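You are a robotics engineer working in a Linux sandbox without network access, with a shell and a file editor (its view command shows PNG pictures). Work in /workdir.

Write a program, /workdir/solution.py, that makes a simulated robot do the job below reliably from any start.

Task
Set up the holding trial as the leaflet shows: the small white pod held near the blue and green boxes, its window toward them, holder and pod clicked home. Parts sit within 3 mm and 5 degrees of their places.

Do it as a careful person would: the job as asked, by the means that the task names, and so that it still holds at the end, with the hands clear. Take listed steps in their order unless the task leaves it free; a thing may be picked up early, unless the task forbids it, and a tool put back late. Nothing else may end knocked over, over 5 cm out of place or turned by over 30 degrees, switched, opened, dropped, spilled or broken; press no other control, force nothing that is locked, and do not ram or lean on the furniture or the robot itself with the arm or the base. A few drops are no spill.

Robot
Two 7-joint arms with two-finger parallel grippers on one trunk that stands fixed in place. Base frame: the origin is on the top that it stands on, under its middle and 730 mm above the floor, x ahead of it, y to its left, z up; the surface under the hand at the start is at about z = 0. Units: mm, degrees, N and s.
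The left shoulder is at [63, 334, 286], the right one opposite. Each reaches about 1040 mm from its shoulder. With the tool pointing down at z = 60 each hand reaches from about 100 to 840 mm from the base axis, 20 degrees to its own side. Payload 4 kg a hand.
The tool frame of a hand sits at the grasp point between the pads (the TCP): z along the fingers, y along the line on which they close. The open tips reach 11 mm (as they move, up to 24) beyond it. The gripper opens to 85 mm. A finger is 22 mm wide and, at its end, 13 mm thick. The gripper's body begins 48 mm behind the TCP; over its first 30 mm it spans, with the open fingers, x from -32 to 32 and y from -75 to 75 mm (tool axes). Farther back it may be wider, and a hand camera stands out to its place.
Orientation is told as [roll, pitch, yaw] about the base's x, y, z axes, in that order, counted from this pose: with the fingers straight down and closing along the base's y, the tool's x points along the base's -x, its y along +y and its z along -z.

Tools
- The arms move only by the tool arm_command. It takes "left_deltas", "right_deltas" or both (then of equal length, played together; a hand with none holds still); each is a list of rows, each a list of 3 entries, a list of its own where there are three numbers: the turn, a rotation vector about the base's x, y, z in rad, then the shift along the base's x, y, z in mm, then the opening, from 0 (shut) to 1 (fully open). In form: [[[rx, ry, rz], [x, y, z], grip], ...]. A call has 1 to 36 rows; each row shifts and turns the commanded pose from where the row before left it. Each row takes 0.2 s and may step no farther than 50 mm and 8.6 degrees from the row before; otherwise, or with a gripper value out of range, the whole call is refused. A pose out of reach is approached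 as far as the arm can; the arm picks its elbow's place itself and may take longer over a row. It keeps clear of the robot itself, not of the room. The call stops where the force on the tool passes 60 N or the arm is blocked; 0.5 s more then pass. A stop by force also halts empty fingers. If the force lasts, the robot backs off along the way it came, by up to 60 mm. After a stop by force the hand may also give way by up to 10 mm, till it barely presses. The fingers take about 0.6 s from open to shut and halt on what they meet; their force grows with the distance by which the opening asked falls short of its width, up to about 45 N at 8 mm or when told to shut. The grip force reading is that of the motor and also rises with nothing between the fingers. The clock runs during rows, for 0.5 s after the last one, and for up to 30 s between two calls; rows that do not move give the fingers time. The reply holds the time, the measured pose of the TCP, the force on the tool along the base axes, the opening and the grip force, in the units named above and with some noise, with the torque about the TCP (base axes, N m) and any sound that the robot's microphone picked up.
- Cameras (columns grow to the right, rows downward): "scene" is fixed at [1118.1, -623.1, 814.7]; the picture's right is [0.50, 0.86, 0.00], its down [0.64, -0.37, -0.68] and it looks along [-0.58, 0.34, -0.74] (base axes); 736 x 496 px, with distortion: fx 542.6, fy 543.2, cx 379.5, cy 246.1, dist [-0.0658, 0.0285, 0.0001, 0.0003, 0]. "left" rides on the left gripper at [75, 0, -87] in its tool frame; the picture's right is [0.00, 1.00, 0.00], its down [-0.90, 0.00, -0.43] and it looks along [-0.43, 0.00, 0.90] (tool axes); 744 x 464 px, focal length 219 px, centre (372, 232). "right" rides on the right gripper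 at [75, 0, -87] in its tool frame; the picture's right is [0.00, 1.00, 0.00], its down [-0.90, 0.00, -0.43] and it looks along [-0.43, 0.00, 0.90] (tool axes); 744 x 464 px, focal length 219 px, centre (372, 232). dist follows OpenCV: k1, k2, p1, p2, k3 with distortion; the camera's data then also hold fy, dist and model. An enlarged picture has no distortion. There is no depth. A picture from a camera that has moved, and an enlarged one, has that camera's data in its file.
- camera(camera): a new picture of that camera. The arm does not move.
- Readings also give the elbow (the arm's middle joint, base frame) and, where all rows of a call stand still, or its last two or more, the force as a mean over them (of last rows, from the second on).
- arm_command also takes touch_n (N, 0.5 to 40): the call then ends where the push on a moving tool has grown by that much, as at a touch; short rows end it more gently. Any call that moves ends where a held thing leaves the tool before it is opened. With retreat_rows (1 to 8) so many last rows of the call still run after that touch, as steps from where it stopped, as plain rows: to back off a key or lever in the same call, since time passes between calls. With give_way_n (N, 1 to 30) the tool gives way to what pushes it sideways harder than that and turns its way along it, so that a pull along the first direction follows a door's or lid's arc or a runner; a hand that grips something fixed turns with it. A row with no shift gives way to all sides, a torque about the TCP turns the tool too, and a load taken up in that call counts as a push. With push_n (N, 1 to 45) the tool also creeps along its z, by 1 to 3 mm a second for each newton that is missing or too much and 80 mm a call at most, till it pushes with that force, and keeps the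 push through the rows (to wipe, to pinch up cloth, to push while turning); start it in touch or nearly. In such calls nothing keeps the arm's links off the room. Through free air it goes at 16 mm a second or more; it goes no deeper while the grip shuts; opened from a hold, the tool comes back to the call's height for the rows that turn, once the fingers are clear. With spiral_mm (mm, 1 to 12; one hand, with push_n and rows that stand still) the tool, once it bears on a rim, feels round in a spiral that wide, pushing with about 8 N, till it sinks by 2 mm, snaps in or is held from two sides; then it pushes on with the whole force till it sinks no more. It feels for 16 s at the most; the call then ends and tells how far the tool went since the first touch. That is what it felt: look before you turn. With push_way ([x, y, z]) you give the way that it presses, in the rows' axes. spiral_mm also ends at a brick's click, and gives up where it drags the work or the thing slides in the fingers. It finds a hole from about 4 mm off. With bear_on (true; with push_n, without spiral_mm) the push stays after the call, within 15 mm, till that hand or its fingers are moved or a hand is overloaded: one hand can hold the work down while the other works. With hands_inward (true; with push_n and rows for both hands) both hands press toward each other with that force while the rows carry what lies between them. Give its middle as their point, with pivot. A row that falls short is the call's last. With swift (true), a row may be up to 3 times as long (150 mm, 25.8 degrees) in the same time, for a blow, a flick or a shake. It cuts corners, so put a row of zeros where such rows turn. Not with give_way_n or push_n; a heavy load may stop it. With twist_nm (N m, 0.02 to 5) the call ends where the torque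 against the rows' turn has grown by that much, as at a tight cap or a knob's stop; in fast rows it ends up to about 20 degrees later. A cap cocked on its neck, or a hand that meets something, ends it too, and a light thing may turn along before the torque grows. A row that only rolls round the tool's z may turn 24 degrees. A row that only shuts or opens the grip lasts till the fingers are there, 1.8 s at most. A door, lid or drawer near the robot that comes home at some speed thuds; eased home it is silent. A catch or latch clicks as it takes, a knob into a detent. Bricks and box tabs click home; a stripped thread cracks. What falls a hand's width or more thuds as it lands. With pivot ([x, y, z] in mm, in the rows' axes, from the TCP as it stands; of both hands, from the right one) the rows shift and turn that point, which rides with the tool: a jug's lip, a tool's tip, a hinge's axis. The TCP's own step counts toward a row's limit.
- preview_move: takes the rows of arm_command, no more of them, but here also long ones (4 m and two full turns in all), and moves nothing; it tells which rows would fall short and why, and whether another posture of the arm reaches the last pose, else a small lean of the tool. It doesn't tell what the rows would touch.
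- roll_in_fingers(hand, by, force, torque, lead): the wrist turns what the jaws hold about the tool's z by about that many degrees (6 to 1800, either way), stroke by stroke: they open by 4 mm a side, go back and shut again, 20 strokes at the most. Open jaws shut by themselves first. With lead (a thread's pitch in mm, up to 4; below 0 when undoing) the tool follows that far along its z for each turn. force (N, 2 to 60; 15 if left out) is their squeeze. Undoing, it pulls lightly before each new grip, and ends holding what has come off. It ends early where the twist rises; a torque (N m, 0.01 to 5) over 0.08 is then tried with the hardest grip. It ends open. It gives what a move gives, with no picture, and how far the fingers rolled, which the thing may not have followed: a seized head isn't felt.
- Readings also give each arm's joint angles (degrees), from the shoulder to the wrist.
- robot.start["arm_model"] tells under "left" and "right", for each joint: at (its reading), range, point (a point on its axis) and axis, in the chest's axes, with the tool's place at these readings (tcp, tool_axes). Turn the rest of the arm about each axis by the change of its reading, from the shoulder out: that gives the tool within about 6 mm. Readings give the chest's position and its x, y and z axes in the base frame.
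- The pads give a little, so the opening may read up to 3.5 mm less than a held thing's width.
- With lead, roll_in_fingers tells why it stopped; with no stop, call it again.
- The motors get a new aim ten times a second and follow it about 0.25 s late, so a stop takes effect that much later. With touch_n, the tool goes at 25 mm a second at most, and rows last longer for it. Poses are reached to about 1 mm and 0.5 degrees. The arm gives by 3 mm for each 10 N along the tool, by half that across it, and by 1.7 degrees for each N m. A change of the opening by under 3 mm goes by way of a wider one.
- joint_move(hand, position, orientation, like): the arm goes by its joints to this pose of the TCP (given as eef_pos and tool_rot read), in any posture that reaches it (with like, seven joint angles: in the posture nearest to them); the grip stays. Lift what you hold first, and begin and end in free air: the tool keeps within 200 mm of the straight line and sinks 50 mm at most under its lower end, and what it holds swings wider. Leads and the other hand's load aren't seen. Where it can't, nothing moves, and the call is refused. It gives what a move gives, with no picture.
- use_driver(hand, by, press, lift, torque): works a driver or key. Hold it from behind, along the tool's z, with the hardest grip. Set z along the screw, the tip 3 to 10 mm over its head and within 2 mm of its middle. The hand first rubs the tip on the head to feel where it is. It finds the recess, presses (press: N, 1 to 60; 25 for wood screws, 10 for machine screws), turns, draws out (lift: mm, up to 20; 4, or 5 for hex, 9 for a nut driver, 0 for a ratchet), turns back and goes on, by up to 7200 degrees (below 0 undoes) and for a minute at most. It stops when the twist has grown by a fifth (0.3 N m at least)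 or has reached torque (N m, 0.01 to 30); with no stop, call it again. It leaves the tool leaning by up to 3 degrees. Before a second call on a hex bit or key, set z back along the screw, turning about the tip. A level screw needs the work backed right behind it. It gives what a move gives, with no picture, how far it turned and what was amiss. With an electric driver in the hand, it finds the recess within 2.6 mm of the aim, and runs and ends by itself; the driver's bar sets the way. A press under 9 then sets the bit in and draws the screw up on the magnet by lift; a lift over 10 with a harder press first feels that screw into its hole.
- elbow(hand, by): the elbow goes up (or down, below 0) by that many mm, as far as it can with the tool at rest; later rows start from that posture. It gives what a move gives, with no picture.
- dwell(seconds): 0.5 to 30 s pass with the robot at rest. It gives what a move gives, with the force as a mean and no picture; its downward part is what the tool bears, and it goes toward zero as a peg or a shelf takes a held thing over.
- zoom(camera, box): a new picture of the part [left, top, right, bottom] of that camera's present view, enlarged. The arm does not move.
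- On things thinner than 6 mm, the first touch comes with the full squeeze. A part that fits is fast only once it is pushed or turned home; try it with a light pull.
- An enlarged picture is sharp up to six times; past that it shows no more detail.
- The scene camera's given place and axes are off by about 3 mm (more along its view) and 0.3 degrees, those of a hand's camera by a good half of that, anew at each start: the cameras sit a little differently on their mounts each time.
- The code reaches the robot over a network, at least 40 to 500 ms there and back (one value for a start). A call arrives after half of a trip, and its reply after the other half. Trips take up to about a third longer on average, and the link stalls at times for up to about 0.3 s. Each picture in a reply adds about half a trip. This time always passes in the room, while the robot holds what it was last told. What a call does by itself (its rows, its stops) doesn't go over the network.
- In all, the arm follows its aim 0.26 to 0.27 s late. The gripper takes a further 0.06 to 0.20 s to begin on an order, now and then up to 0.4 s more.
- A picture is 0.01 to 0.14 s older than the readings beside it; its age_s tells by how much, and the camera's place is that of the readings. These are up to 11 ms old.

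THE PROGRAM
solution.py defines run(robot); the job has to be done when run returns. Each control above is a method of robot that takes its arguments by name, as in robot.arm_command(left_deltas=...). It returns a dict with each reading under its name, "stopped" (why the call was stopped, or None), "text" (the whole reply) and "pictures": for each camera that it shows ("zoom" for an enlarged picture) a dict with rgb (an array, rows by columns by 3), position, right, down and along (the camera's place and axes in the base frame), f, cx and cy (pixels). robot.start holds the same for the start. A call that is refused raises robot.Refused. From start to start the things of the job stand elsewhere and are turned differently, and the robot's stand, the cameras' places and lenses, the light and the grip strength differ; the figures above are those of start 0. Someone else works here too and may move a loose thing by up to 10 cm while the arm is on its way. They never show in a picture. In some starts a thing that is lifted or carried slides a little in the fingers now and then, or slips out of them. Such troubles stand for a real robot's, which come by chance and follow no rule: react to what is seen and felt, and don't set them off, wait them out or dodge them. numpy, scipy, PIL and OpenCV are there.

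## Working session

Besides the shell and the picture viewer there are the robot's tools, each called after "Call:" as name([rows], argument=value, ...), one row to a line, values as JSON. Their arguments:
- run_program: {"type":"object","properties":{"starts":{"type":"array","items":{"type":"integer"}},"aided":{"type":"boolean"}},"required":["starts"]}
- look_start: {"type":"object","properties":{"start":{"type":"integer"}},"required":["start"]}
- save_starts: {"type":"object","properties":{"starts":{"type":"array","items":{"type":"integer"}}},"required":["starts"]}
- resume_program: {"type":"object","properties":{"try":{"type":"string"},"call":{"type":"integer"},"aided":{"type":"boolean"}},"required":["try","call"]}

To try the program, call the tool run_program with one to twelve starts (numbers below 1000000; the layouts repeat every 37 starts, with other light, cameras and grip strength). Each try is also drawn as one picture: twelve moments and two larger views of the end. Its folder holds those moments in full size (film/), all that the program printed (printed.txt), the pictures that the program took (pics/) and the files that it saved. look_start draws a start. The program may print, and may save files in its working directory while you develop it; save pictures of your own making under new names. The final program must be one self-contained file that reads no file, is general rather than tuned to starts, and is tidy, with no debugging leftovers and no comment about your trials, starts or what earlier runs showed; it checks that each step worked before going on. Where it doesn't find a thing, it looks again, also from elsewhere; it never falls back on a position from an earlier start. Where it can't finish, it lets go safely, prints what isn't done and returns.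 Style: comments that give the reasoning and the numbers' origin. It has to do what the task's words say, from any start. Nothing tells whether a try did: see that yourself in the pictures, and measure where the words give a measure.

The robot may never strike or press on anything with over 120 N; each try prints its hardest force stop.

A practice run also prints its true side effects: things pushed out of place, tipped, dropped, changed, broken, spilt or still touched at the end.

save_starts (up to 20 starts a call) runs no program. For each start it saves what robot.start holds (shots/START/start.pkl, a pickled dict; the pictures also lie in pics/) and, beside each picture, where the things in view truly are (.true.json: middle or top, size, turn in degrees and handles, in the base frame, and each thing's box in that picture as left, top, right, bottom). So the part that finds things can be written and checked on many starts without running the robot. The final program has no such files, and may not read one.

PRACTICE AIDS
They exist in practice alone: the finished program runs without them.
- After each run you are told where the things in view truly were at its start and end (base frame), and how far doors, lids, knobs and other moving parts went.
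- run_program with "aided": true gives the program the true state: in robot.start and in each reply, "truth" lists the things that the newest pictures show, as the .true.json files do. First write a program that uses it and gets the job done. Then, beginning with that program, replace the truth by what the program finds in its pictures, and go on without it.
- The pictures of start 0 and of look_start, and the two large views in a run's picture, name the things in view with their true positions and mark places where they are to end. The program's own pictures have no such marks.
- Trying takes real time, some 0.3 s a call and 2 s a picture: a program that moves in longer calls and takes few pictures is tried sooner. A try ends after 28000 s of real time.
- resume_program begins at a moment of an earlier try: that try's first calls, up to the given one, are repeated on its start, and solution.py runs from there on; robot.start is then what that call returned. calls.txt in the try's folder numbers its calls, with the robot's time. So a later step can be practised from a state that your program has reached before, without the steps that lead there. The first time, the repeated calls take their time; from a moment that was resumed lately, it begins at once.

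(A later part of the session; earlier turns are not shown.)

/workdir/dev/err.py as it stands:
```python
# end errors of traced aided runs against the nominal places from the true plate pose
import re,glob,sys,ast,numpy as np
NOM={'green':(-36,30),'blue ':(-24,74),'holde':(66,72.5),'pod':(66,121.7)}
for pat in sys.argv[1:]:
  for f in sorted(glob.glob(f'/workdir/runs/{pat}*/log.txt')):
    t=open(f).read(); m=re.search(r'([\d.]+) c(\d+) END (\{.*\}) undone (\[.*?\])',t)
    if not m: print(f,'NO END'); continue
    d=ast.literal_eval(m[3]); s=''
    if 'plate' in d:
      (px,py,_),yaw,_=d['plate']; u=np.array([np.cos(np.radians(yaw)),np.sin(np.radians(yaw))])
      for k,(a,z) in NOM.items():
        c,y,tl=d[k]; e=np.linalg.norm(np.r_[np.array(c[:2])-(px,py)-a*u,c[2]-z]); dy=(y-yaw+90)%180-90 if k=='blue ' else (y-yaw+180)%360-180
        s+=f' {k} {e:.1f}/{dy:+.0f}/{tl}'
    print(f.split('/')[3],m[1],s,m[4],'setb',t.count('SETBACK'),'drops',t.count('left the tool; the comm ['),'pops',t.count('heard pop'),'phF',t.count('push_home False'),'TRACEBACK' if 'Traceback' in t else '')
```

```bash
cd /workdir; cp -r src src_030; python3 dev/err.py 030 | cut -c1-150; grep -h SHORT runs/030*/log.txt | cut -c1-330; for s in 255; do echo == $s; n=$(awk '/get up for/{print NR; exit}' runs/030_start$s/log.txt); sed -n "$((n-22)),$((n))p" runs/030_start$s/log.txt | cut -c1-260; done; echo; grep -n -B8 -A6 -E "passed|passes|60 N|blocked" runs/030_start224/log.txt | cut -c1-240 | head -60
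```

```text
030_start222 1564.8  green 0.7/+0/0 blue  1.0/+0/0 holde 0.9/+0/1 pod 1.7/+0/1 [] setb 7 drops 1 pops 0 phF 0 
030_start224 1587.0  green 0.7/+0/0 blue  1.4/+0/0 holde 1.5/+0/1 pod 1.5/+0/1 [] setb 6 drops 0 pops 0 phF 0 
030_start228 1053.0  green 0.7/+0/0 blue  1.0/+0/0 holde 1.5/+0/1 pod 1.4/+0/1 [] setb 4 drops 0 pops 0 phF 0 
030_start231 1869.6  green 0.0/+0/0 blue  0.0/+0/0 holde 1.5/+0/0 pod 1.3/+0/0 [] setb 5 drops 0 pops 0 phF 0 
030_start235 1101.9  green 0.8/+0/0 blue  1.5/+0/0 holde 0.7/+0/1 pod 0.6/+0/1 [] setb 3 drops 0 pops 0 phF 0 
030_start239 1338.6  green 0.7/+0/0 blue  1.0/+0/180 holde 0.9/+0/1 pod 0.8/+1/1 [] setb 5 drops 1 pops 0 phF 2 
030_start242 1512.7  green 0.8/+0/0 blue  1.0/+0/180 holde 0.7/+0/0 pod 0.8/-1/0 [] setb 5 drops 0 pops 0 phF 1 
030_start247 1432.8  green 0.6/+0/0 blue  1.0/+0/180 holde 0.7/+0/0 pod 0.8/+0/0 [] setb 5 drops 3 pops 0 phF 1 
030_start251 1318.6  green 0.7/+0/0 blue  1.0/+0/180 holde 0.7/+0/0 pod 1.0/+0/0 [] setb 4 drops 0 pops 0 phF 0 
030_start255 1372.7  green 0.7/+0/0 blue  1.0/+0/0 holde 0.7/+0/1 pod 204.0/-6/90 ['blue box', 'holder', 'pod'] setb 80 drops 1 pops 0 phF 0 
 409.4 c170     SHORT [ 2.7  3.4 13.5] [ 644. -408.  146.] [  -4.    46.4    0.4   66.6    6.9   68.4 -128.4] 3 [364.4, -357.3, 577.8] right joints allow a turn about the tool's z of: [80.0, -330.0] chest position: [-0.2, -0.0, 285.8] chest axes: [[1.0, 0.0, 0.0004], [0.0, 1.0, -0.0003], [-0.0004, 0.0003, 1.0]]
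1271.3 c556     SHORT [ 1.9  2.3 -4. ] [ 322. -632.  352.] [-76.9  17.6 -13.4  83.4 -20.3  88.4 110.9] 40 9] right_elbow: [83.0, -453.0, 688.3] right joints allow a turn about the tool's z of: [300.0, -70.0] chest position: [-0.1, 0.0, 285.9] chest axes: [[1.0, 0.0, 0.0], [0.0, 1.0, 0.0], [0.0, 0.0, 1.0]]
1209.2 c511     SHORT [-9.6  0.6 -9.1] [ 501. -130.  248.] [  6.9  58.3 -29.9  40.3   2.9 118.1  -0.8] 2 right_elbow: [415.4, -289.7, 509.4] right joints allow a turn about the tool's z of: [180.0, -180.0] chest position: [-0.1, -0.1, 285.9] chest axes: [[1.0, 0.0, 0.0], [0.0, 1.0, 0.0], [0.0, 0.0, 1.0]]
1210.6 c512     SHORT [-9.6  0.6 -9.1] [ 501. -130.  248.] [  6.9  58.3 -29.9  40.3   2.9 118.1  -0.8] 2 right_elbow: [415.4, -289.7, 509.4] right joints allow a turn about the tool's z of: [180.0, -180.0] chest position: [-0.1, -0.1, 285.9] chest axes: [[1.0, 0.0, 0.0], [0.0, 1.0, 0.0], [0.0, 0.0, 1.0]]
1212.0 c513     SHORT [-9.6  0.6 -9.1] [ 501. -130.  248.] [  6.9  58.3 -29.9  40.3   2.9 118.1  -0.8] 2 right_elbow: [415.4, -289.7, 509.4] right joints allow a turn about the tool's z of: [180.0, -180.0] chest position: [-0.1, -0.1, 285.9] chest axes: [[1.0, 0.0, 0.0], [0.0, 1.0, 0.0], [0.0, 0.0, 1.0]]
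1213.3 c514     SHORT [-9.6  0.6 -9.1] [ 501. -130.  248.] [  6.9  58.3 -29.9  40.3   2.9 118.1  -0.8] 2 right_elbow: [415.4, -289.7, 509.4] right joints allow a turn about the tool's z of: [180.0, -180.0] chest position: [-0.1, -0.1, 285.9] chest axes: [[1.0, 0.0, 0.0], [0.0, 1.0, 0.0], [0.0, 0.0, 1.0]]
1214.7 c515     SHORT [-9.6  0.6 -9.1] [ 501. -130.  248.] [  6.9  58.3 -29.9  40.3   2.9 118.1  -0.8] 2 right_elbow: [415.4, -289.7, 509.4] right joints allow a turn about the tool's z of: [180.0, -180.0] chest position: [-0.1, -0.1, 285.9] chest axes: [[1.0, 0.0, 0.0], [0.0, 1.0, 0.0], [0.0, 0.0, 1.0]]
1216.0 c516     SHORT [-9.6  0.6 -9.1] [ 501. -130.  248.] [  6.9  58.3 -29.9  40.3   2.9 118.1  -0.8] 2 right_elbow: [415.4, -289.7, 509.4] right joints allow a turn about the tool's z of: [180.0, -180.0] chest position: [-0.1, -0.1, 285.9] chest axes: [[1.0, 0.0, 0.0], [0.0, 1.0, 0.0], [0.0, 0.0, 1.0]]
1217.3 c517     SHORT [-9.6  0.6 -9.1] [ 501. -130.  248.] [  6.8  58.3 -29.9  40.3   2.9 118.1  -0.8] 2 right_elbow: [415.4, -289.7, 509.4] right joints allow a turn about the tool's z of: [180.0, -180.0] chest position: [-0.1, -0.1, 285.9] chest axes: [[1.0, 0.0, 0.0], [0.0, 1.0, 0.0], [0.0, 0.0, 1.0]]
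1218.7 c518     SHORT [-9.6  0.6 -9.1] [ 501. -130.  248.] [  6.9  58.3 -29.9  40.3   2.9 118.1  -0.8] 2 right_elbow: [415.4, -289.7, 509.4] right joints allow a turn about the tool's z of: [180.0, -180.0] chest position: [-0.1, -0.1, 285.9] chest axes: [[1.0, 0.0, 0.0], [0.0, 1.0, 0.0], [0.0, 0.0, 1.0]]
1220.0 c519     SHORT [-9.6  0.6 -9.1] [ 501. -130.  248.] [  6.9  58.3 -29.9  40.3   2.9 118.1  -0.8] 2 right_elbow: [415.4, -289.7, 509.4] right joints allow a turn about the tool's z of: [180.0, -180.0] chest position: [-0.1, -0.1, 285.9] chest axes: [[1.0, 0.0, 0.0], [0.0, 1.0, 0.0], [0.0, 0.0, 1.0]]
1221.4 c520     SHORT [-9.6  0.6 -9.1] [ 501. -130.  248.] [  6.9  58.3 -29.9  40.3   2.9 118.1  -0.8] 2 right_elbow: [415.4, -289.7, 509.4] right joints allow a turn about the tool's z of: [180.0, -180.0] chest position: [-0.1, -0.1, 285.9] chest axes: [[1.0, 0.0, 0.0], [0.0, 1.0, 0.0], [0.0, 0.0, 1.0]]
1222.7 c521     SHORT [-9.6  0.6 -9.1] [ 501. -130.  248.] [  6.8  58.3 -29.9  40.3   2.9 118.1  -0.8] 2 right_elbow: [415.4, -289.7, 509.4] right joints allow a turn about the tool's z of: [180.0, -180.0] chest position: [-0.1, -0.1, 285.9] chest axes: [[1.0, 0.0, 0.0], [0.0, 1.0, 0.0], [0.0, 0.0, 1.0]]
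1224.1 c522     SHORT [-9.6  0.6 -9.1] [ 501. -130.  248.] [  6.9  58.3 -29.9  40.3   2.9 118.1  -0.8] 2 right_elbow: [415.4, -289.7, 509.4] right joints allow a turn about the tool's z of: [180.0, -180.0] chest position: [-0.1, -0.1, 285.9] chest axes: [[1.0, 0.0, 0.0], [0.0, 1.0, 0.0], [0.0, 0.0, 1.0]]
1225.4 c523     SHORT [-9.6  0.6 -9.1] [ 501. -130.  248.] [  6.9  58.3 -29.9  40.3   2.9 118.1  -0.8] 2 right_elbow: [415.4, -289.7, 509.4] right joints allow a turn about the tool's z of: [180.0, -180.0] chest position: [-0.1, -0.1, 285.9] chest axes: [[1.0, 0.0, 0.0], [0.0, 1.0, 0.0], [0.0, 0.0, 1.0]]
1226.8 c524     SHORT [-9.6  0.6 -9.1] [ 501. -130.  248.] [  6.8  58.3 -29.9  40.3   2.9 118.1  -0.8] 2 right_elbow: [415.4, -289.7, 509.4] right joints allow a turn about the tool's z of: [180.0, -180.0] chest position: [-0.1, -0.1, 285.9] chest axes: [[1.0, 0.0, 0.0], [0.0, 1.0, 0.0], [0.0, 0.0, 1.0]]
1228.2 c525     SHORT [-9.6  0.6 -9.1] [ 501. -130.  248.] [  6.9  58.3 -29.9  40.3   2.9 118.1  -0.8] 2 right_elbow: [415.4, -289.7, 509.4] right joints allow a turn about the tool's z of: [180.0, -180.0] chest position: [-0.1, -0.1, 285.9] chest axes: [[1.0, 0.0, 0.0], [0.0, 1.0, 0.0], [0.0, 0.0, 1.0]]
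1229.5 c526     SHORT [-9.6  0.6 -9.1] [ 501. -130.  248.] [  6.9  58.3 -29.9  40.3   2.9 118.1  -0.8] 2 right_elbow: [415.4, -289.7, 509.4] right joints allow a turn about the tool's z of: [180.0, -180.0] chest position: [-0.1, -0.1, 285.9] chest axes: [[1.0, 0.0, 0.0], [0.0, 1.0, 0.0], [0.0, 0.0, 1.0]]
1230.9 c527     SHORT [-9.6  0.6 -9.1] [ 501. -130.  248.] [  6.9  58.3 -29.9  40.3   2.9 118.1  -0.8] 2 right_elbow: [415.4, -289.7, 509.4] right joints allow a turn about the tool's z of: [180.0, -180.0] chest position: [-0.1, -0.1, 285.9] chest axes: [[1.0, 0.0, 0.0], [0.0, 1.0, 0.0], [0.0, 0.0, 1.0]]
1232.2 c528     SHORT [-9.6  0.6 -9.1] [ 501. -130.  248.] [  6.9  58.3 -29.9  40.3   2.9 118.1  -0.8] 2 right_elbow: [415.4, -289.7, 509.4] right joints allow a turn about the tool's z of: [180.0, -180.0] chest position: [-0.1, -0.1, 285.9] chest axes: [[1.0, 0.0, 0.0], [0.0, 1.0, 0.0], [0.0, 0.0, 1.0]]
1233.6 c529     SHORT [-9.6  0.6 -9.1] [ 501. -130.  248.] [  6.9  58.3 -29.9  40.3   2.9 118.1  -0.8] 2 right_elbow: [415.4, -289.7, 509.4] right joints allow a turn about the tool's z of: [180.0, -180.0] chest position: [-0.1, -0.1, 285.9] chest axes: [[1.0, 0.0, 0.0], [0.0, 1.0, 0.0], [0.0, 0.0, 1.0]]
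1234.9 c530     SHORT [-9.6  0.6 -9.1] [ 501. -130.  248.] [  6.8  58.3 -29.9  40.3   2.9 118.1  -0.8] 2 right_elbow: [415.4, -289.7, 509.4] right joints allow a turn about the tool's z of: [180.0, -180.0] chest position: [-0.1, -0.1, 285.9] chest axes: [[1.0, 0.0, 0.0], [0.0, 1.0, 0.0], [0.0, 0.0, 1.0]]
1236.3 c531     SHORT [-9.6  0.6 -9.1] [ 501. -130.  248.] [  6.9  58.3 -29.9  40.3   2.9 118.1  -0.8] 2 right_elbow: [415.4, -289.7, 509.4] right joints allow a turn about the tool's z of: [180.0, -180.0] chest position: [-0.1, -0.1, 285.9] chest axes: [[1.0, 0.0, 0.0], [0.0, 1.0, 0.0], [0.0, 0.0, 1.0]]
1237.6 c532     SHORT [-9.6  0.6 -9.1] [ 501. -130.  248.] [  6.9  58.3 -29.9  40.3   2.9 118.1  -0.8] 2 right_elbow: [415.4, -289.7, 509.4] right joints allow a turn about the tool's z of: [180.0, -180.0] chest position: [-0.1, -0.1, 285.9] chest axes: [[1.0, 0.0, 0.0], [0.0, 1.0, 0.0], [0.0, 0.0, 1.0]]
1239.0 c533     SHORT [-9.6  0.6 -9.1] [ 501. -130.  248.] [  6.8  58.3 -29.9  40.3   2.9 118.1  -0.8] 2 right_elbow: [415.4, -289.7, 509.4] right joints allow a turn about the tool's z of: [180.0, -180.0] chest position: [-0.1, -0.1, 285.9] chest axes: [[1.0, 0.0, 0.0], [0.0, 1.0, 0.0], [0.0, 0.0, 1.0]]
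1240.3 c534     SHORT [-9.6  0.6 -9.1] [ 501. -130.  248.] [  6.9  58.3 -29.9  40.3   2.9 118.1  -0.8] 2 right_elbow: [415.4, -289.7, 509.4] right joints allow a turn about the tool's z of: [180.0, -180.0] chest position: [-0.1, -0.1, 285.9] chest axes: [[1.0, 0.0, 0.0], [0.0, 1.0, 0.0], [0.0, 0.0, 1.0]]
1241.7 c535     SHORT [-9.6  0.6 -9.1] [ 501. -130.  248.] [  6.9  58.3 -29.9  40.3   2.9 118.1  -0.8] 2 right_elbow: [415.4, -289.7, 509.4] right joints allow a turn about the tool's z of: [180.0, -180.0] chest position: [-0.1, -0.1, 285.9] chest axes: [[1.0, 0.0, 0.0], [0.0, 1.0, 0.0], [0.0, 0.0, 1.0]]
1243.0 c536     SHORT [-9.6  0.6 -9.1] [ 501. -130.  248.] [  6.8  58.3 -29.9  40.3   2.9 118.1  -0.8] 2 right_elbow: [415.4, -289.7, 509.4] right joints allow a turn about the tool's z of: [180.0, -180.0] chest position: [-0.1, -0.1, 285.9] chest axes: [[1.0, 0.0, 0.0], [0.0, 1.0, 0.0], [0.0, 0.0, 1.0]]
1244.4 c537     SHORT [-9.6  0.6 -9.1] [ 501. -130.  248.] [  6.8  58.3 -29.9  40.3   2.9 118.1  -0.8] 2 right_elbow: [415.4, -289.7, 509.4] right joints allow a turn about the tool's z of: [180.0, -180.0] chest position: [-0.1, -0.1, 285.9] chest axes: [[1.0, 0.0, 0.0], [0.0, 1.0, 0.0], [0.0, 0.0, 1.0]]
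1245.7 c538     SHORT [-9.6  0.6 -9.1] [ 501. -130.  248.] [  6.9  58.3 -29.9  40.3   2.9 118.1  -0.8] 2 right_elbow: [415.4, -289.7, 509.4] right joints allow a turn about the tool's z of: [180.0, -180.0] chest position: [-0.1, -0.1, 285.9] chest axes: [[1.0, 0.0, 0.0], [0.0, 1.0, 0.0], [0.0, 0.0, 1.0]]
1247.1 c539     SHORT [-9.6  0.6 -9.1] [ 501. -130.  248.] [  6.8  58.3 -29.9  40.3   2.9 118.1  -0.8] 2 right_elbow: [415.4, -289.7, 509.4] right joints allow a turn about the tool's z of: [180.0, -180.0] chest position: [-0.1, -0.1, 285.9] chest axes: [[1.0, 0.0, 0.0], [0.0, 1.0, 0.0], [0.0, 0.0, 1.0]]
1248.4 c540     SHORT [-9.6  0.6 -9.1] [ 501. -130.  248.] [  6.9  58.3 -29.9  40.3   2.9 118.1  -0.8] 2 right_elbow: [415.4, -289.7, 509.4] right joints allow a turn about the tool's z of: [180.0, -180.0] chest position: [-0.1, -0.1, 285.9] chest axes: [[1.0, 0.0, 0.0], [0.0, 1.0, 0.0], [0.0, 0.0, 1.0]]
1249.8 c541     SHORT [-9.6  0.6 -9.1] [ 501. -130.  248.] [  6.8  58.3 -29.9  40.3   2.9 118.1  -0.8] 2 right_elbow: [415.4, -289.7, 509.4] right joints allow a turn about the tool's z of: [180.0, -180.0] chest position: [-0.1, -0.1, 285.9] chest axes: [[1.0, 0.0, 0.0], [0.0, 1.0, 0.0], [0.0, 0.0, 1.0]]
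1251.1 c542     SHORT [-9.6  0.6 -9.1] [ 501. -130.  248.] [  6.9  58.3 -29.9  40.3   2.9 118.1  -0.8] 2 right_elbow: [415.4, -289.7, 509.4] right joints allow a turn about the tool's z of: [180.0, -180.0] chest position: [-0.1, -0.1, 285.9] chest axes: [[1.0, 0.0, 0.0], [0.0, 1.0, 0.0], [0.0, 0.0, 1.0]]
1252.5 c543     SHORT [-9.6  0.6 -9.1] [ 501. -130.  248.] [  6.9  58.3 -29.9  40.3   2.9 118.1  -0.8] 2 right_elbow: [415.4, -289.7, 509.4] right joints allow a turn about the tool's z of: [180.0, -180.0] chest position: [-0.1, -0.1, 285.9] chest axes: [[1.0, 0.0, 0.0], [0.0, 1.0, 0.0], [0.0, 0.0, 1.0]]
1253.8 c544     SHORT [-9.6  0.6 -9.1] [ 501. -130.  248.] [  6.9  58.3 -29.9  40.3   2.9 118.1  -0.8] 2 right_elbow: [415.4, -289.7, 509.4] right joints allow a turn about the tool's z of: [180.0, -180.0] chest position: [-0.1, -0.1, 285.9] chest axes: [[1.0, 0.0, 0.0], [0.0, 1.0, 0.0], [0.0, 0.0, 1.0]]
1255.2 c545     SHORT [-9.6  0.6 -9.1] [ 501. -130.  248.] [  6.9  58.3 -29.9  40.3   2.9 118.1  -0.8] 2 right_elbow: [415.4, -289.7, 509.4] right joints allow a turn about the tool's z of: [180.0, -180.0] chest position: [-0.1, -0.1, 285.9] chest axes: [[1.0, 0.0, 0.0], [0.0, 1.0, 0.0], [0.0, 0.0, 1.0]]
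1256.5 c546     SHORT [-9.6  0.6 -9.1] [ 501. -130.  248.] [  6.9  58.3 -29.9  40.3   2.9 118.1  -0.8] 2 right_elbow: [415.4, -289.7, 509.4] right joints allow a turn about the tool's z of: [180.0, -180.0] chest position: [-0.1, -0.1, 285.9] chest axes: [[1.0, 0.0, 0.0], [0.0, 1.0, 0.0], [0.0, 0.0, 1.0]]
1257.9 c547     SHORT [-9.6  0.6 -9.1] [ 501. -130.  248.] [  6.9  58.3 -29.9  40.3   2.9 118.1  -0.8] 2 right_elbow: [415.4, -289.7, 509.4] right joints allow a turn about the tool's z of: [180.0, -180.0] chest position: [-0.1, -0.1, 285.9] chest axes: [[1.0, 0.0, 0.0], [0.0, 1.0, 0.0], [0.0, 0.0, 1.0]]
1259.3 c548     SHORT [-9.6  0.6 -9.1] [ 501. -130.  248.] [  6.9  58.3 -29.9  40.3   2.9 118.1  -0.8] 2 right_elbow: [415.4, -289.7, 509.4] right joints allow a turn about the tool's z of: [180.0, -180.0] chest position: [-0.1, -0.1, 285.9] chest axes: [[1.0, 0.0, 0.0], [0.0, 1.0, 0.0], [0.0, 0.0, 1.0]]
1260.7 c549     SHORT [-9.6  0.6 -9.1] [ 501. -130.  248.] [  6.9  58.3 -29.9  40.3   2.9 118.1  -0.8] 2 right_elbow: [415.4, -289.7, 509.4] right joints allow a turn about the tool's z of: [180.0, -180.0] chest position: [-0.1, -0.1, 285.9] chest axes: [[1.0, 0.0, 0.0], [0.0, 1.0, 0.0], [0.0, 0.0, 1.0]]
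1262.0 c550     SHORT [-9.6  0.6 -9.1] [ 501. -130.  248.] [  6.9  58.3 -29.9  40.3   2.9 118.1  -0.8] 2 right_elbow: [415.4, -289.7, 509.4] right joints allow a turn about the tool's z of: [180.0, -180.0] chest position: [-0.1, -0.1, 285.9] chest axes: [[1.0, 0.0, 0.0], [0.0, 1.0, 0.0], [0.0, 0.0, 1.0]]
1263.4 c551     SHORT [-9.6  0.6 -9.1] [ 501. -130.  248.] [  6.9  58.3 -29.9  40.3   2.9 118.1  -0.8] 2 right_elbow: [415.4, -289.7, 509.4] right joints allow a turn about the tool's z of: [180.0, -180.0] chest position: [-0.1, -0.1, 285.9] chest axes: [[1.0, 0.0, 0.0], [0.0, 1.0, 0.0], [0.0, 0.0, 1.0]]
1264.7 c552     SHORT [-9.6  0.6 -9.1] [ 501. -130.  248.] [  6.9  58.3 -29.9  40.3   2.9 118.1  -0.8] 2 right_elbow: [415.4, -289.7, 509.4] right joints allow a turn about the tool's z of: [180.0, -180.0] chest position: [-0.1, -0.1, 285.9] chest axes: [[1.0, 0.0, 0.0], [0.0, 1.0, 0.0], [0.0, 0.0, 1.0]]
1266.1 c553     SHORT [-9.6  0.6 -9.1] [ 501. -130.  248.] [  6.9  58.3 -29.9  40.3   2.9 118.1  -0.8] 2 right_elbow: [415.4, -289.7, 509.4] right joints allow a turn about the tool's z of: [180.0, -180.0] chest position: [-0.1, -0.1, 285.9] chest axes: [[1.0, 0.0, 0.0], [0.0, 1.0, 0.0], [0.0, 0.0, 1.0]]
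1267.4 c554     SHORT [-9.6  0.6 -9.1] [ 501. -130.  248.] [  6.9  58.3 -29.9  40.3   2.9 118.1  -0.8] 2 right_elbow: [415.4, -289.7, 509.4] right joints allow a turn about the tool's z of: [180.0, -180.0] chest position: [-0.1, -0.1, 285.9] chest axes: [[1.0, 0.0, 0.0], [0.0, 1.0, 0.0], [0.0, 0.0, 1.0]]
< truncated lines 58-103 >
....1, -0.1, 285.9] chest axes: [[1.0, 0.0, 0.0], [0.0, 1.0, 0.0], [0.0, 0.0, 1.0]]
1331.0 c601     SHORT [-9.6  0.6 -9.1] [ 501. -130.  248.] [  6.9  58.3 -29.9  40.3   2.9 118.1  -0.8] 2 right_elbow: [415.4, -289.7, 509.4] right joints allow a turn about the tool's z of: [180.0, -180.0] chest position: [-0.1, -0.1, 285.9] chest axes: [[1.0, 0.0, 0.0], [0.0, 1.0, 0.0], [0.0, 0.0, 1.0]]
1332.3 c602     SHORT [-9.6  0.6 -9.1] [ 501. -130.  248.] [  6.9  58.3 -29.9  40.3   2.9 118.1  -0.8] 2 right_elbow: [415.4, -289.7, 509.4] right joints allow a turn about the tool's z of: [180.0, -180.0] chest position: [-0.1, -0.1, 285.9] chest axes: [[1.0, 0.0, 0.0], [0.0, 1.0, 0.0], [0.0, 0.0, 1.0]]
1333.7 c603     SHORT [-9.6  0.6 -9.1] [ 501. -130.  248.] [  6.8  58.3 -29.9  40.3   2.9 118.1  -0.8] 2 right_elbow: [415.4, -289.7, 509.4] right joints allow a turn about the tool's z of: [180.0, -180.0] chest position: [-0.1, -0.1, 285.9] chest axes: [[1.0, 0.0, 0.0], [0.0, 1.0, 0.0], [0.0, 0.0, 1.0]]
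1335.0 c604     SHORT [-9.6  0.6 -9.1] [ 501. -130.  248.] [  6.9  58.3 -29.9  40.3   2.9 118.1  -0.8] 2 right_elbow: [415.4, -289.7, 509.4] right joints allow a turn about the tool's z of: [180.0, -180.0] chest position: [-0.1, -0.1, 285.9] chest axes: [[1.0, 0.0, 0.0], [0.0, 1.0, 0.0], [0.0, 0.0, 1.0]]
1336.3 c605     SHORT [-9.6  0.6 -9.1] [ 501. -130.  248.] [  6.9  58.3 -29.9  40.3   2.9 118.1  -0.8] 2 right_elbow: [415.4, -289.7, 509.4] right joints allow a turn about the tool's z of: [180.0, -180.0] chest position: [-0.1, -0.1, 285.9] chest axes: [[1.0, 0.0, 0.0], [0.0, 1.0, 0.0], [0.0, 0.0, 1.0]]
1337.7 c606     SHORT [-9.6  0.6 -9.1] [ 501. -130.  248.] [  6.9  58.3 -29.9  40.3   2.9 118.1  -0.8] 2 right_elbow: [415.4, -289.7, 509.4] right joints allow a turn about the tool's z of: [180.0, -180.0] chest position: [-0.1, -0.1, 285.9] chest axes: [[1.0, 0.0, 0.0], [0.0, 1.0, 0.0], [0.0, 0.0, 1.0]]
1339.0 c607     SHORT [-9.6  0.6 -9.1] [ 501. -130.  248.] [  6.9  58.3 -29.9  40.3   2.9 118.1  -0.8] 2 right_elbow: [415.4, -289.7, 509.4] right joints allow a turn about the tool's z of: [180.0, -180.0] chest position: [-0.1, -0.1, 285.9] chest axes: [[1.0, 0.0, 0.0], [0.0, 1.0, 0.0], [0.0, 0.0, 1.0]]
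1340.4 c608     SHORT [-9.6  0.6 -9.1] [ 501. -130.  248.] [  6.8  58.3 -29.9  40.3   2.9 118.1  -0.8] 2 right_elbow: [415.4, -289.7, 509.4] right joints allow a turn about the tool's z of: [180.0, -180.0] chest position: [-0.1, -0.1, 285.9] chest axes: [[1.0, 0.0, 0.0], [0.0, 1.0, 0.0], [0.0, 0.0, 1.0]]
1341.7 c609     SHORT [-9.6  0.6 -9.1] [ 501. -130.  248.] [  6.9  58.3 -29.9  40.3   2.9 118.1  -0.8] 2 right_elbow: [415.4, -289.7, 509.4] right joints allow a turn about the tool's z of: [180.0, -180.0] chest position: [-0.1, -0.1, 285.9] chest axes: [[1.0, 0.0, 0.0], [0.0, 1.0, 0.0], [0.0, 0.0, 1.0]]
1343.1 c610     SHORT [-9.6  0.6 -9.1] [ 501. -130.  248.] [  6.9  58.3 -29.9  40.3   2.9 118.1  -0.8] 2 right_elbow: [415.4, -289.7, 509.4] right joints allow a turn about the tool's z of: [180.0, -180.0] chest position: [-0.1, -0.1, 285.9] chest axes: [[1.0, 0.0, 0.0], [0.0, 1.0, 0.0], [0.0, 0.0, 1.0]]
1344.4 c611     SHORT [-9.6  0.6 -9.1] [ 501. -130.  248.] [  6.9  58.3 -29.9  40.3   2.9 118.1  -0.8] 2 right_elbow: [415.4, -289.7, 509.4] right joints allow a turn about the tool's z of: [180.0, -180.0] chest position: [-0.1, -0.1, 285.9] chest axes: [[1.0, 0.0, 0.0], [0.0, 1.0, 0.0], [0.0, 0.0, 1.0]]
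1345.8 c612     SHORT [-9.6  0.6 -9.1] [ 501. -130.  248.] [  6.9  58.3 -29.9  40.3   2.9 118.1  -0.8] 2 right_elbow: [415.4, -289.7, 509.4] right joints allow a turn about the tool's z of: [180.0, -180.0] chest position: [-0.1, -0.1, 285.9] chest axes: [[1.0, 0.0, 0.0], [0.0, 1.0, 0.0], [0.0, 0.0, 1.0]]
1347.1 c613     SHORT [-9.6  0.6 -9.1] [ 501. -130.  248.] [  6.8  58.3 -29.9  40.3   2.9 118.1  -0.8] 2 right_elbow: [415.4, -289.7, 509.4] right joints allow a turn about the tool's z of: [180.0, -180.0] chest position: [-0.1, -0.1, 285.9] chest axes: [[1.0, 0.0, 0.0], [0.0, 1.0, 0.0], [0.0, 0.0, 1.0]]
1348.5 c614     SHORT [-9.6  0.6 -9.1] [ 501. -130.  248.] [  6.9  58.3 -29.9  40.3   2.9 118.1  -0.8] 2 right_elbow: [415.4, -289.7, 509.4] right joints allow a turn about the tool's z of: [180.0, -180.0] chest position: [-0.1, -0.1, 285.9] chest axes: [[1.0, 0.0, 0.0], [0.0, 1.0, 0.0], [0.0, 0.0, 1.0]]
1349.8 c615     SHORT [-9.6  0.6 -9.1] [ 501. -130.  248.] [  6.9  58.3 -29.9  40.3   2.9 118.1  -0.8] 2 right_elbow: [415.4, -289.7, 509.4] right joints allow a turn about the tool's z of: [180.0, -180.0] chest position: [-0.1, -0.1, 285.9] chest axes: [[1.0, 0.0, 0.0], [0.0, 1.0, 0.0], [0.0, 0.0, 1.0]]
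1351.2 c616     SHORT [-9.6  0.6 -9.1] [ 501. -130.  248.] [  6.8  58.3 -29.9  40.3   2.9 118.1  -0.8] 2 right_elbow: [415.4, -289.7, 509.4] right joints allow a turn about the tool's z of: [180.0, -180.0] chest position: [-0.1, -0.1, 285.9] chest axes: [[1.0, 0.0, 0.0], [0.0, 1.0, 0.0], [0.0, 0.0, 1.0]]
1352.5 c617     SHORT [-9.6  0.6 -9.1] [ 501. -130.  248.] [  6.9  58.3 -29.9  40.3   2.9 118.1  -0.8] 2 right_elbow: [415.4, -289.7, 509.4] right joints allow a turn about the tool's z of: [180.0, -180.0] chest position: [-0.1, -0.1, 285.9] chest axes: [[1.0, 0.0, 0.0], [0.0, 1.0, 0.0], [0.0, 0.0, 1.0]]
1353.8 c618     SHORT [-9.6  0.6 -9.1] [ 501. -130.  248.] [  6.9  58.3 -29.9  40.3   2.9 118.1  -0.8] 2 right_elbow: [415.4, -289.7, 509.4] right joints allow a turn about the tool's z of: [180.0, -180.0] chest position: [-0.1, -0.1, 285.9] chest axes: [[1.0, 0.0, 0.0], [0.0, 1.0, 0.0], [0.0, 0.0, 1.0]]
1355.2 c619     SHORT [-9.6  0.6 -9.1] [ 501. -130.  248.] [  6.9  58.3 -29.9  40.3   2.9 118.1  -0.8] 2 right_elbow: [415.4, -289.7, 509.4] right joints allow a turn about the tool's z of: [180.0, -180.0] chest position: [-0.1, -0.1, 285.9] chest axes: [[1.0, 0.0, 0.0], [0.0, 1.0, 0.0], [0.0, 0.0, 1.0]]
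1356.5 c620     SHORT [-9.6  0.6 -9.1] [ 501. -130.  248.] [  6.9  58.3 -29.9  40.3   2.9 118.1  -0.8] 2 right_elbow: [415.4, -289.7, 509.4] right joints allow a turn about the tool's z of: [180.0, -180.0] chest position: [-0.1, -0.1, 285.9] chest axes: [[1.0, 0.0, 0.0], [0.0, 1.0, 0.0], [0.0, 0.0, 1.0]]
1357.9 c621     SHORT [-9.6  0.6 -9.1] [ 501. -130.  248.] [  6.9  58.3 -29.9  40.3   2.9 118.1  -0.8] 2 right_elbow: [415.4, -289.7, 509.4] right joints allow a turn about the tool's z of: [180.0, -180.0] chest position: [-0.1, -0.1, 285.9] chest axes: [[1.0, 0.0, 0.0], [0.0, 1.0, 0.0], [0.0, 0.0, 1.0]]
1359.2 c622     SHORT [-9.6  0.6 -9.1] [ 501. -130.  248.] [  6.8  58.3 -29.9  40.3   2.9 118.1  -0.8] 2 right_elbow: [415.4, -289.7, 509.4] right joints allow a turn about the tool's z of: [180.0, -180.0] chest position: [-0.1, -0.1, 285.9] chest axes: [[1.0, 0.0, 0.0], [0.0, 1.0, 0.0], [0.0, 0.0, 1.0]]
1360.6 c623     SHORT [-9.6  0.6 -9.1] [ 501. -130.  248.] [  6.9  58.3 -29.9  40.3   2.9 118.1  -0.8] 2 right_elbow: [415.4, -289.7, 509.4] right joints allow a turn about the tool's z of: [180.0, -180.0] chest position: [-0.1, -0.1, 285.9] chest axes: [[1.0, 0.0, 0.0], [0.0, 1.0, 0.0], [0.0, 0.0, 1.0]]
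1362.0 c624     SHORT [-9.6  0.6 -9.1] [ 501. -130.  248.] [  6.8  58.3 -29.9  40.3   2.9 118.1  -0.8] 2 right_elbow: [415.4, -289.7, 509.4] right joints allow a turn about the tool's z of: [180.0, -180.0] chest position: [-0.1, -0.1, 285.9] chest axes: [[1.0, 0.0, 0.0], [0.0, 1.0, 0.0], [0.0, 0.0, 1.0]]
1363.3 c625     SHORT [-9.6  0.6 -9.1] [ 501. -130.  248.] [  6.9  58.3 -29.9  40.3   2.9 118.1  -0.8] 2 right_elbow: [415.4, -289.7, 509.4] right joints allow a turn about the tool's z of: [180.0, -180.0] chest position: [-0.1, -0.1, 285.9] chest axes: [[1.0, 0.0, 0.0], [0.0, 1.0, 0.0], [0.0, 0.0, 1.0]]
1364.7 c626     SHORT [-9.6  0.6 -9.1] [ 501. -130.  248.] [  6.9  58.3 -29.9  40.3   2.9 118.1  -0.8] 2 right_elbow: [415.4, -289.7, 509.4] right joints allow a turn about the tool's z of: [180.0, -180.0] chest position: [-0.1, -0.1, 285.9] chest axes: [[1.0, 0.0, 0.0], [0.0, 1.0, 0.0], [0.0, 0.0, 1.0]]
1366.0 c627     SHORT [-9.6  0.6 -9.1] [ 501. -130.  248.] [  6.9  58.3 -29.9  40.3   2.9 118.1  -0.8] 2 right_elbow: [415.4, -289.7, 509.4] right joints allow a turn about the tool's z of: [180.0, -180.0] chest position: [-0.1, -0.1, 285.9] chest axes: [[1.0, 0.0, 0.0], [0.0, 1.0, 0.0], [0.0, 0.0, 1.0]]
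1367.4 c628     SHORT [-9.6  0.6 -9.1] [ 501. -130.  248.] [  6.9  58.3 -29.9  40.3   2.9 118.1  -0.8] 2 right_elbow: [415.4, -289.7, 509.4] right joints allow a turn about the tool's z of: [180.0, -180.0] chest position: [-0.1, -0.1, 285.9] chest axes: [[1.0, 0.0, 0.0], [0.0, 1.0, 0.0], [0.0, 0.0, 1.0]]
1368.7 c629     SHORT [-9.6  0.6 -9.1] [ 501. -130.  248.] [  6.9  58.3 -29.9  40.3   2.9 118.1  -0.8] 2 right_elbow: [415.4, -289.7, 509.4] right joints allow a turn about the tool's z of: [180.0, -180.0] chest position: [-0.1, -0.1, 285.9] chest axes: [[1.0, 0.0, 0.0], [0.0, 1.0, 0.0], [0.0, 0.0, 1.0]]
1370.1 c630     SHORT [-9.6  0.6 -9.1] [ 501. -130.  248.] [  6.9  58.3 -29.9  40.3   2.9 118.1  -0.8] 2 right_elbow: [415.4, -289.7, 509.4] right joints allow a turn about the tool's z of: [180.0, -180.0] chest position: [-0.1, -0.1, 285.9] chest axes: [[1.0, 0.0, 0.0], [0.0, 1.0, 0.0], [0.0, 0.0, 1.0]]
1371.4 c631     SHORT [-9.6  0.6 -9.1] [ 501. -130.  248.] [  6.9  58.3 -29.9  40.3   2.9 118.1  -0.8] 2 right_elbow: [415.4, -289.7, 509.4] right joints allow a turn about the tool's z of: [180.0, -180.0] chest position: [-0.1, -0.1, 285.9] chest axes: [[1.0, 0.0, 0.0], [0.0, 1.0, 0.0], [0.0, 0.0, 1.0]]
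1372.7 c632     SHORT [-9.6  0.6 -9.1] [ 501. -130.  248.] [  6.9  58.3 -29.9  40.3   2.9 118.1  -0.8] 2 right_elbow: [415.4, -289.7, 509.4] right joints allow a turn about the tool's z of: [180.0, -180.0] chest position: [-0.1, -0.1, 285.9] chest axes: [[1.0, 0.0, 0.0], [0.0, 1.0, 0.0], [0.0, 0.0, 1.0]]
== 255
1133.4 c481 STEP pod
1159.0 c491     posture fix [ 18.  -2.  27.   0. -14.  -3.  13.]
1162.6 c493   search pod v[78, 79] m0.71 e506 iv1.4 (447.6,-102.4,13.5) y-52.1 t89.8 T(447, -102, 14) y-109 t90 rival m0.44 e259  7s
1162.6 c493   transfer w38 tilt 40->50 tip [-6.  0. 34.] to (474.5,-239.8,122.1) y134.7 t0.5 q [[23, 68, 0, 55, -10, 96, -13], [-9, 56, 0, 69, -27, 98, 151]] 2s
1178.1 c497     posture fix [ -6.  -0. -18.  -0.  12.  -2.  -7.]
1183.3 c500   confirm pod v80 m0.74 iv0.70 moved [0.5 0.8] (447.4,-102.1,13.8) y-148.4 t90.5 T(447, -102, 14) y-109 t90
1194.2 c506   hold v81 m0.72 change [-0.5 -0.1 -0.1] [-0.1  0.2  0. ] (446.8,-100.6,44.7) y-147.0 t90.3 T(447, -101, 45) y-79 t90 3s
1194.2 c507     arm_command {} heard None stopped in row 16 : the held thing left the tool; the comm [471.0, -129.2, 212.1] w 0.0 
1201.0 c507 !! SETBACK in carry : the part has slipped out of the fingers
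1207.9 c510 overview (0,)
1209.2 c511     SHORT [-9.6  0.6 -9.1] [ 501. -130.  248.] [  6.9  58.3 -29.9  40.3   2.9 118.1  -0.8] 2 right_elbow: [415.4, -289.7, 509.4] right joints allow a turn about the tool's z of: [180.0, -180.0] chest position: [-0.1, -0.1, 285.9] chest axes: [[1.0,
1210.6 c512     SHORT [-9.6  0.6 -9.1] [ 501. -130.  248.] [  6.9  58.3 -29.9  40.3   2.9 118.1  -0.8] 2 right_elbow: [415.4, -289.7, 509.4] right joints allow a turn about the tool's z of: [180.0, -180.0] chest position: [-0.1, -0.1, 285.9] chest axes: [[1.0,
1210.6 c512 !! SETBACK in travel : the arm fell short
1212.0 c513     SHORT [-9.6  0.6 -9.1] [ 501. -130.  248.] [  6.9  58.3 -29.9  40.3   2.9 118.1  -0.8] 2 right_elbow: [415.4, -289.7, 509.4] right joints allow a turn about the tool's z of: [180.0, -180.0] chest position: [-0.1, -0.1, 285.9] chest axes: [[1.0,
1213.3 c514     SHORT [-9.6  0.6 -9.1] [ 501. -130.  248.] [  6.9  58.3 -29.9  40.3   2.9 118.1  -0.8] 2 right_elbow: [415.4, -289.7, 509.4] right joints allow a turn about the tool's z of: [180.0, -180.0] chest position: [-0.1, -0.1, 285.9] chest axes: [[1.0,
1213.3 c514 !! SETBACK in travel : the arm fell short
1214.7 c515     SHORT [-9.6  0.6 -9.1] [ 501. -130.  248.] [  6.9  58.3 -29.9  40.3   2.9 118.1  -0.8] 2 right_elbow: [415.4, -289.7, 509.4] right joints allow a turn about the tool's z of: [180.0, -180.0] chest position: [-0.1, -0.1, 285.9] chest axes: [[1.0,
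1216.0 c516     SHORT [-9.6  0.6 -9.1] [ 501. -130.  248.] [  6.9  58.3 -29.9  40.3   2.9 118.1  -0.8] 2 right_elbow: [415.4, -289.7, 509.4] right joints allow a turn about the tool's z of: [180.0, -180.0] chest position: [-0.1, -0.1, 285.9] chest axes: [[1.0,
1216.0 c516 !! SETBACK in travel : the arm fell short
1217.3 c517     SHORT [-9.6  0.6 -9.1] [ 501. -130.  248.] [  6.8  58.3 -29.9  40.3   2.9 118.1  -0.8] 2 right_elbow: [415.4, -289.7, 509.4] right joints allow a turn about the tool's z of: [180.0, -180.0] chest position: [-0.1, -0.1, 285.9] chest axes: [[1.0,
1218.7 c518     SHORT [-9.6  0.6 -9.1] [ 501. -130.  248.] [  6.9  58.3 -29.9  40.3   2.9 118.1  -0.8] 2 right_elbow: [415.4, -289.7, 509.4] right joints allow a turn about the tool's z of: [180.0, -180.0] chest position: [-0.1, -0.1, 285.9] chest axes: [[1.0,
1218.7 c518 !! SETBACK in travel : the arm fell short
1218.7 c518 !! SETBACK in overview : the hand can't get up for an overview

40- 344.2 c144   search green v[24, 25] m0.78 e390 iv0.5 (651.4,-417.7,30.2) y134.8 t0.6 T(651, -418, 30) y135 t0 rival m0.74 e299  4s
41- 358.4 c149   search green v[24, 25, 26] m0.81 e522 iv0.7 (651.5,-417.8,29.7) y134.8 t0.5 T(651, -418, 30) y135 t0 rival m0.78 e432  10s
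42- 358.4 c149 STEP blue box
43- 382.1 c160   search blue  v[27, 28] m0.83 e468 iv1.1 (639.9,-413.0,81.0) y140.3 t7.4 T(640, -413, 81) y-39 t7 rival m0.49 e205  9s
44- 382.1 c160   transfer w50 tilt 7->1 tip [ 0.  0. 31.] to (642.6,-409.2,73.6) y134.8 t0.5 q [[-4, 49, 0, 70, 8, 63, -129], [-8, 48, 0, 72, 0, 59, -127]] 3s
45- 396.8 c164     posture fix [-13.  -1. -28.  -1.  21.  -1. -14.]
46- 400.2 c166   confirm blue  v29 m0.83 iv0.41 moved [0.4 0.5] (640.1,-413.3,81.2) y140.3 t6.9 T(640, -413, 81) y-39 t7
47- 409.4 c170     SHORT [ 2.7  3.4 13.5] [ 644. -408.  146.] [  -4.    46.4    0.4   66.6    6.9   68.4 -128.4] 3 [364.4, -357.3, 577.8] right joints allow a turn about the tool's z of: [80.0, -330.0] chest position: [-0.2, -0.0, 285.8] ch
48: 409.4 c171     arm_command {} heard None stopped in row 4 : the force on the tool passed its limit  [646.0, -407.9, 147.1] w 0.1 
49- 411.3 c171 !! SETBACK in pick : the arm fell short
50- 418.4 c174 overview (0,)
51- 431.4 c179     posture fix [ 30.  -5.  43.   1. -13.   4.  13.]
52- 441.4 c185     posture fix [12. -1. 17.  1. -4.  2.  5.]
53- 468.2 c200   search blue  v[30, 31, 32, 33] m0.69 e568 iv1.6 (643.0,-409.1,75.2) y135.1 t0.1 T(644, -409, 74) y-45 t0 rival m0.59 e433  15s
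54- 468.2 c200 STEP green box
```

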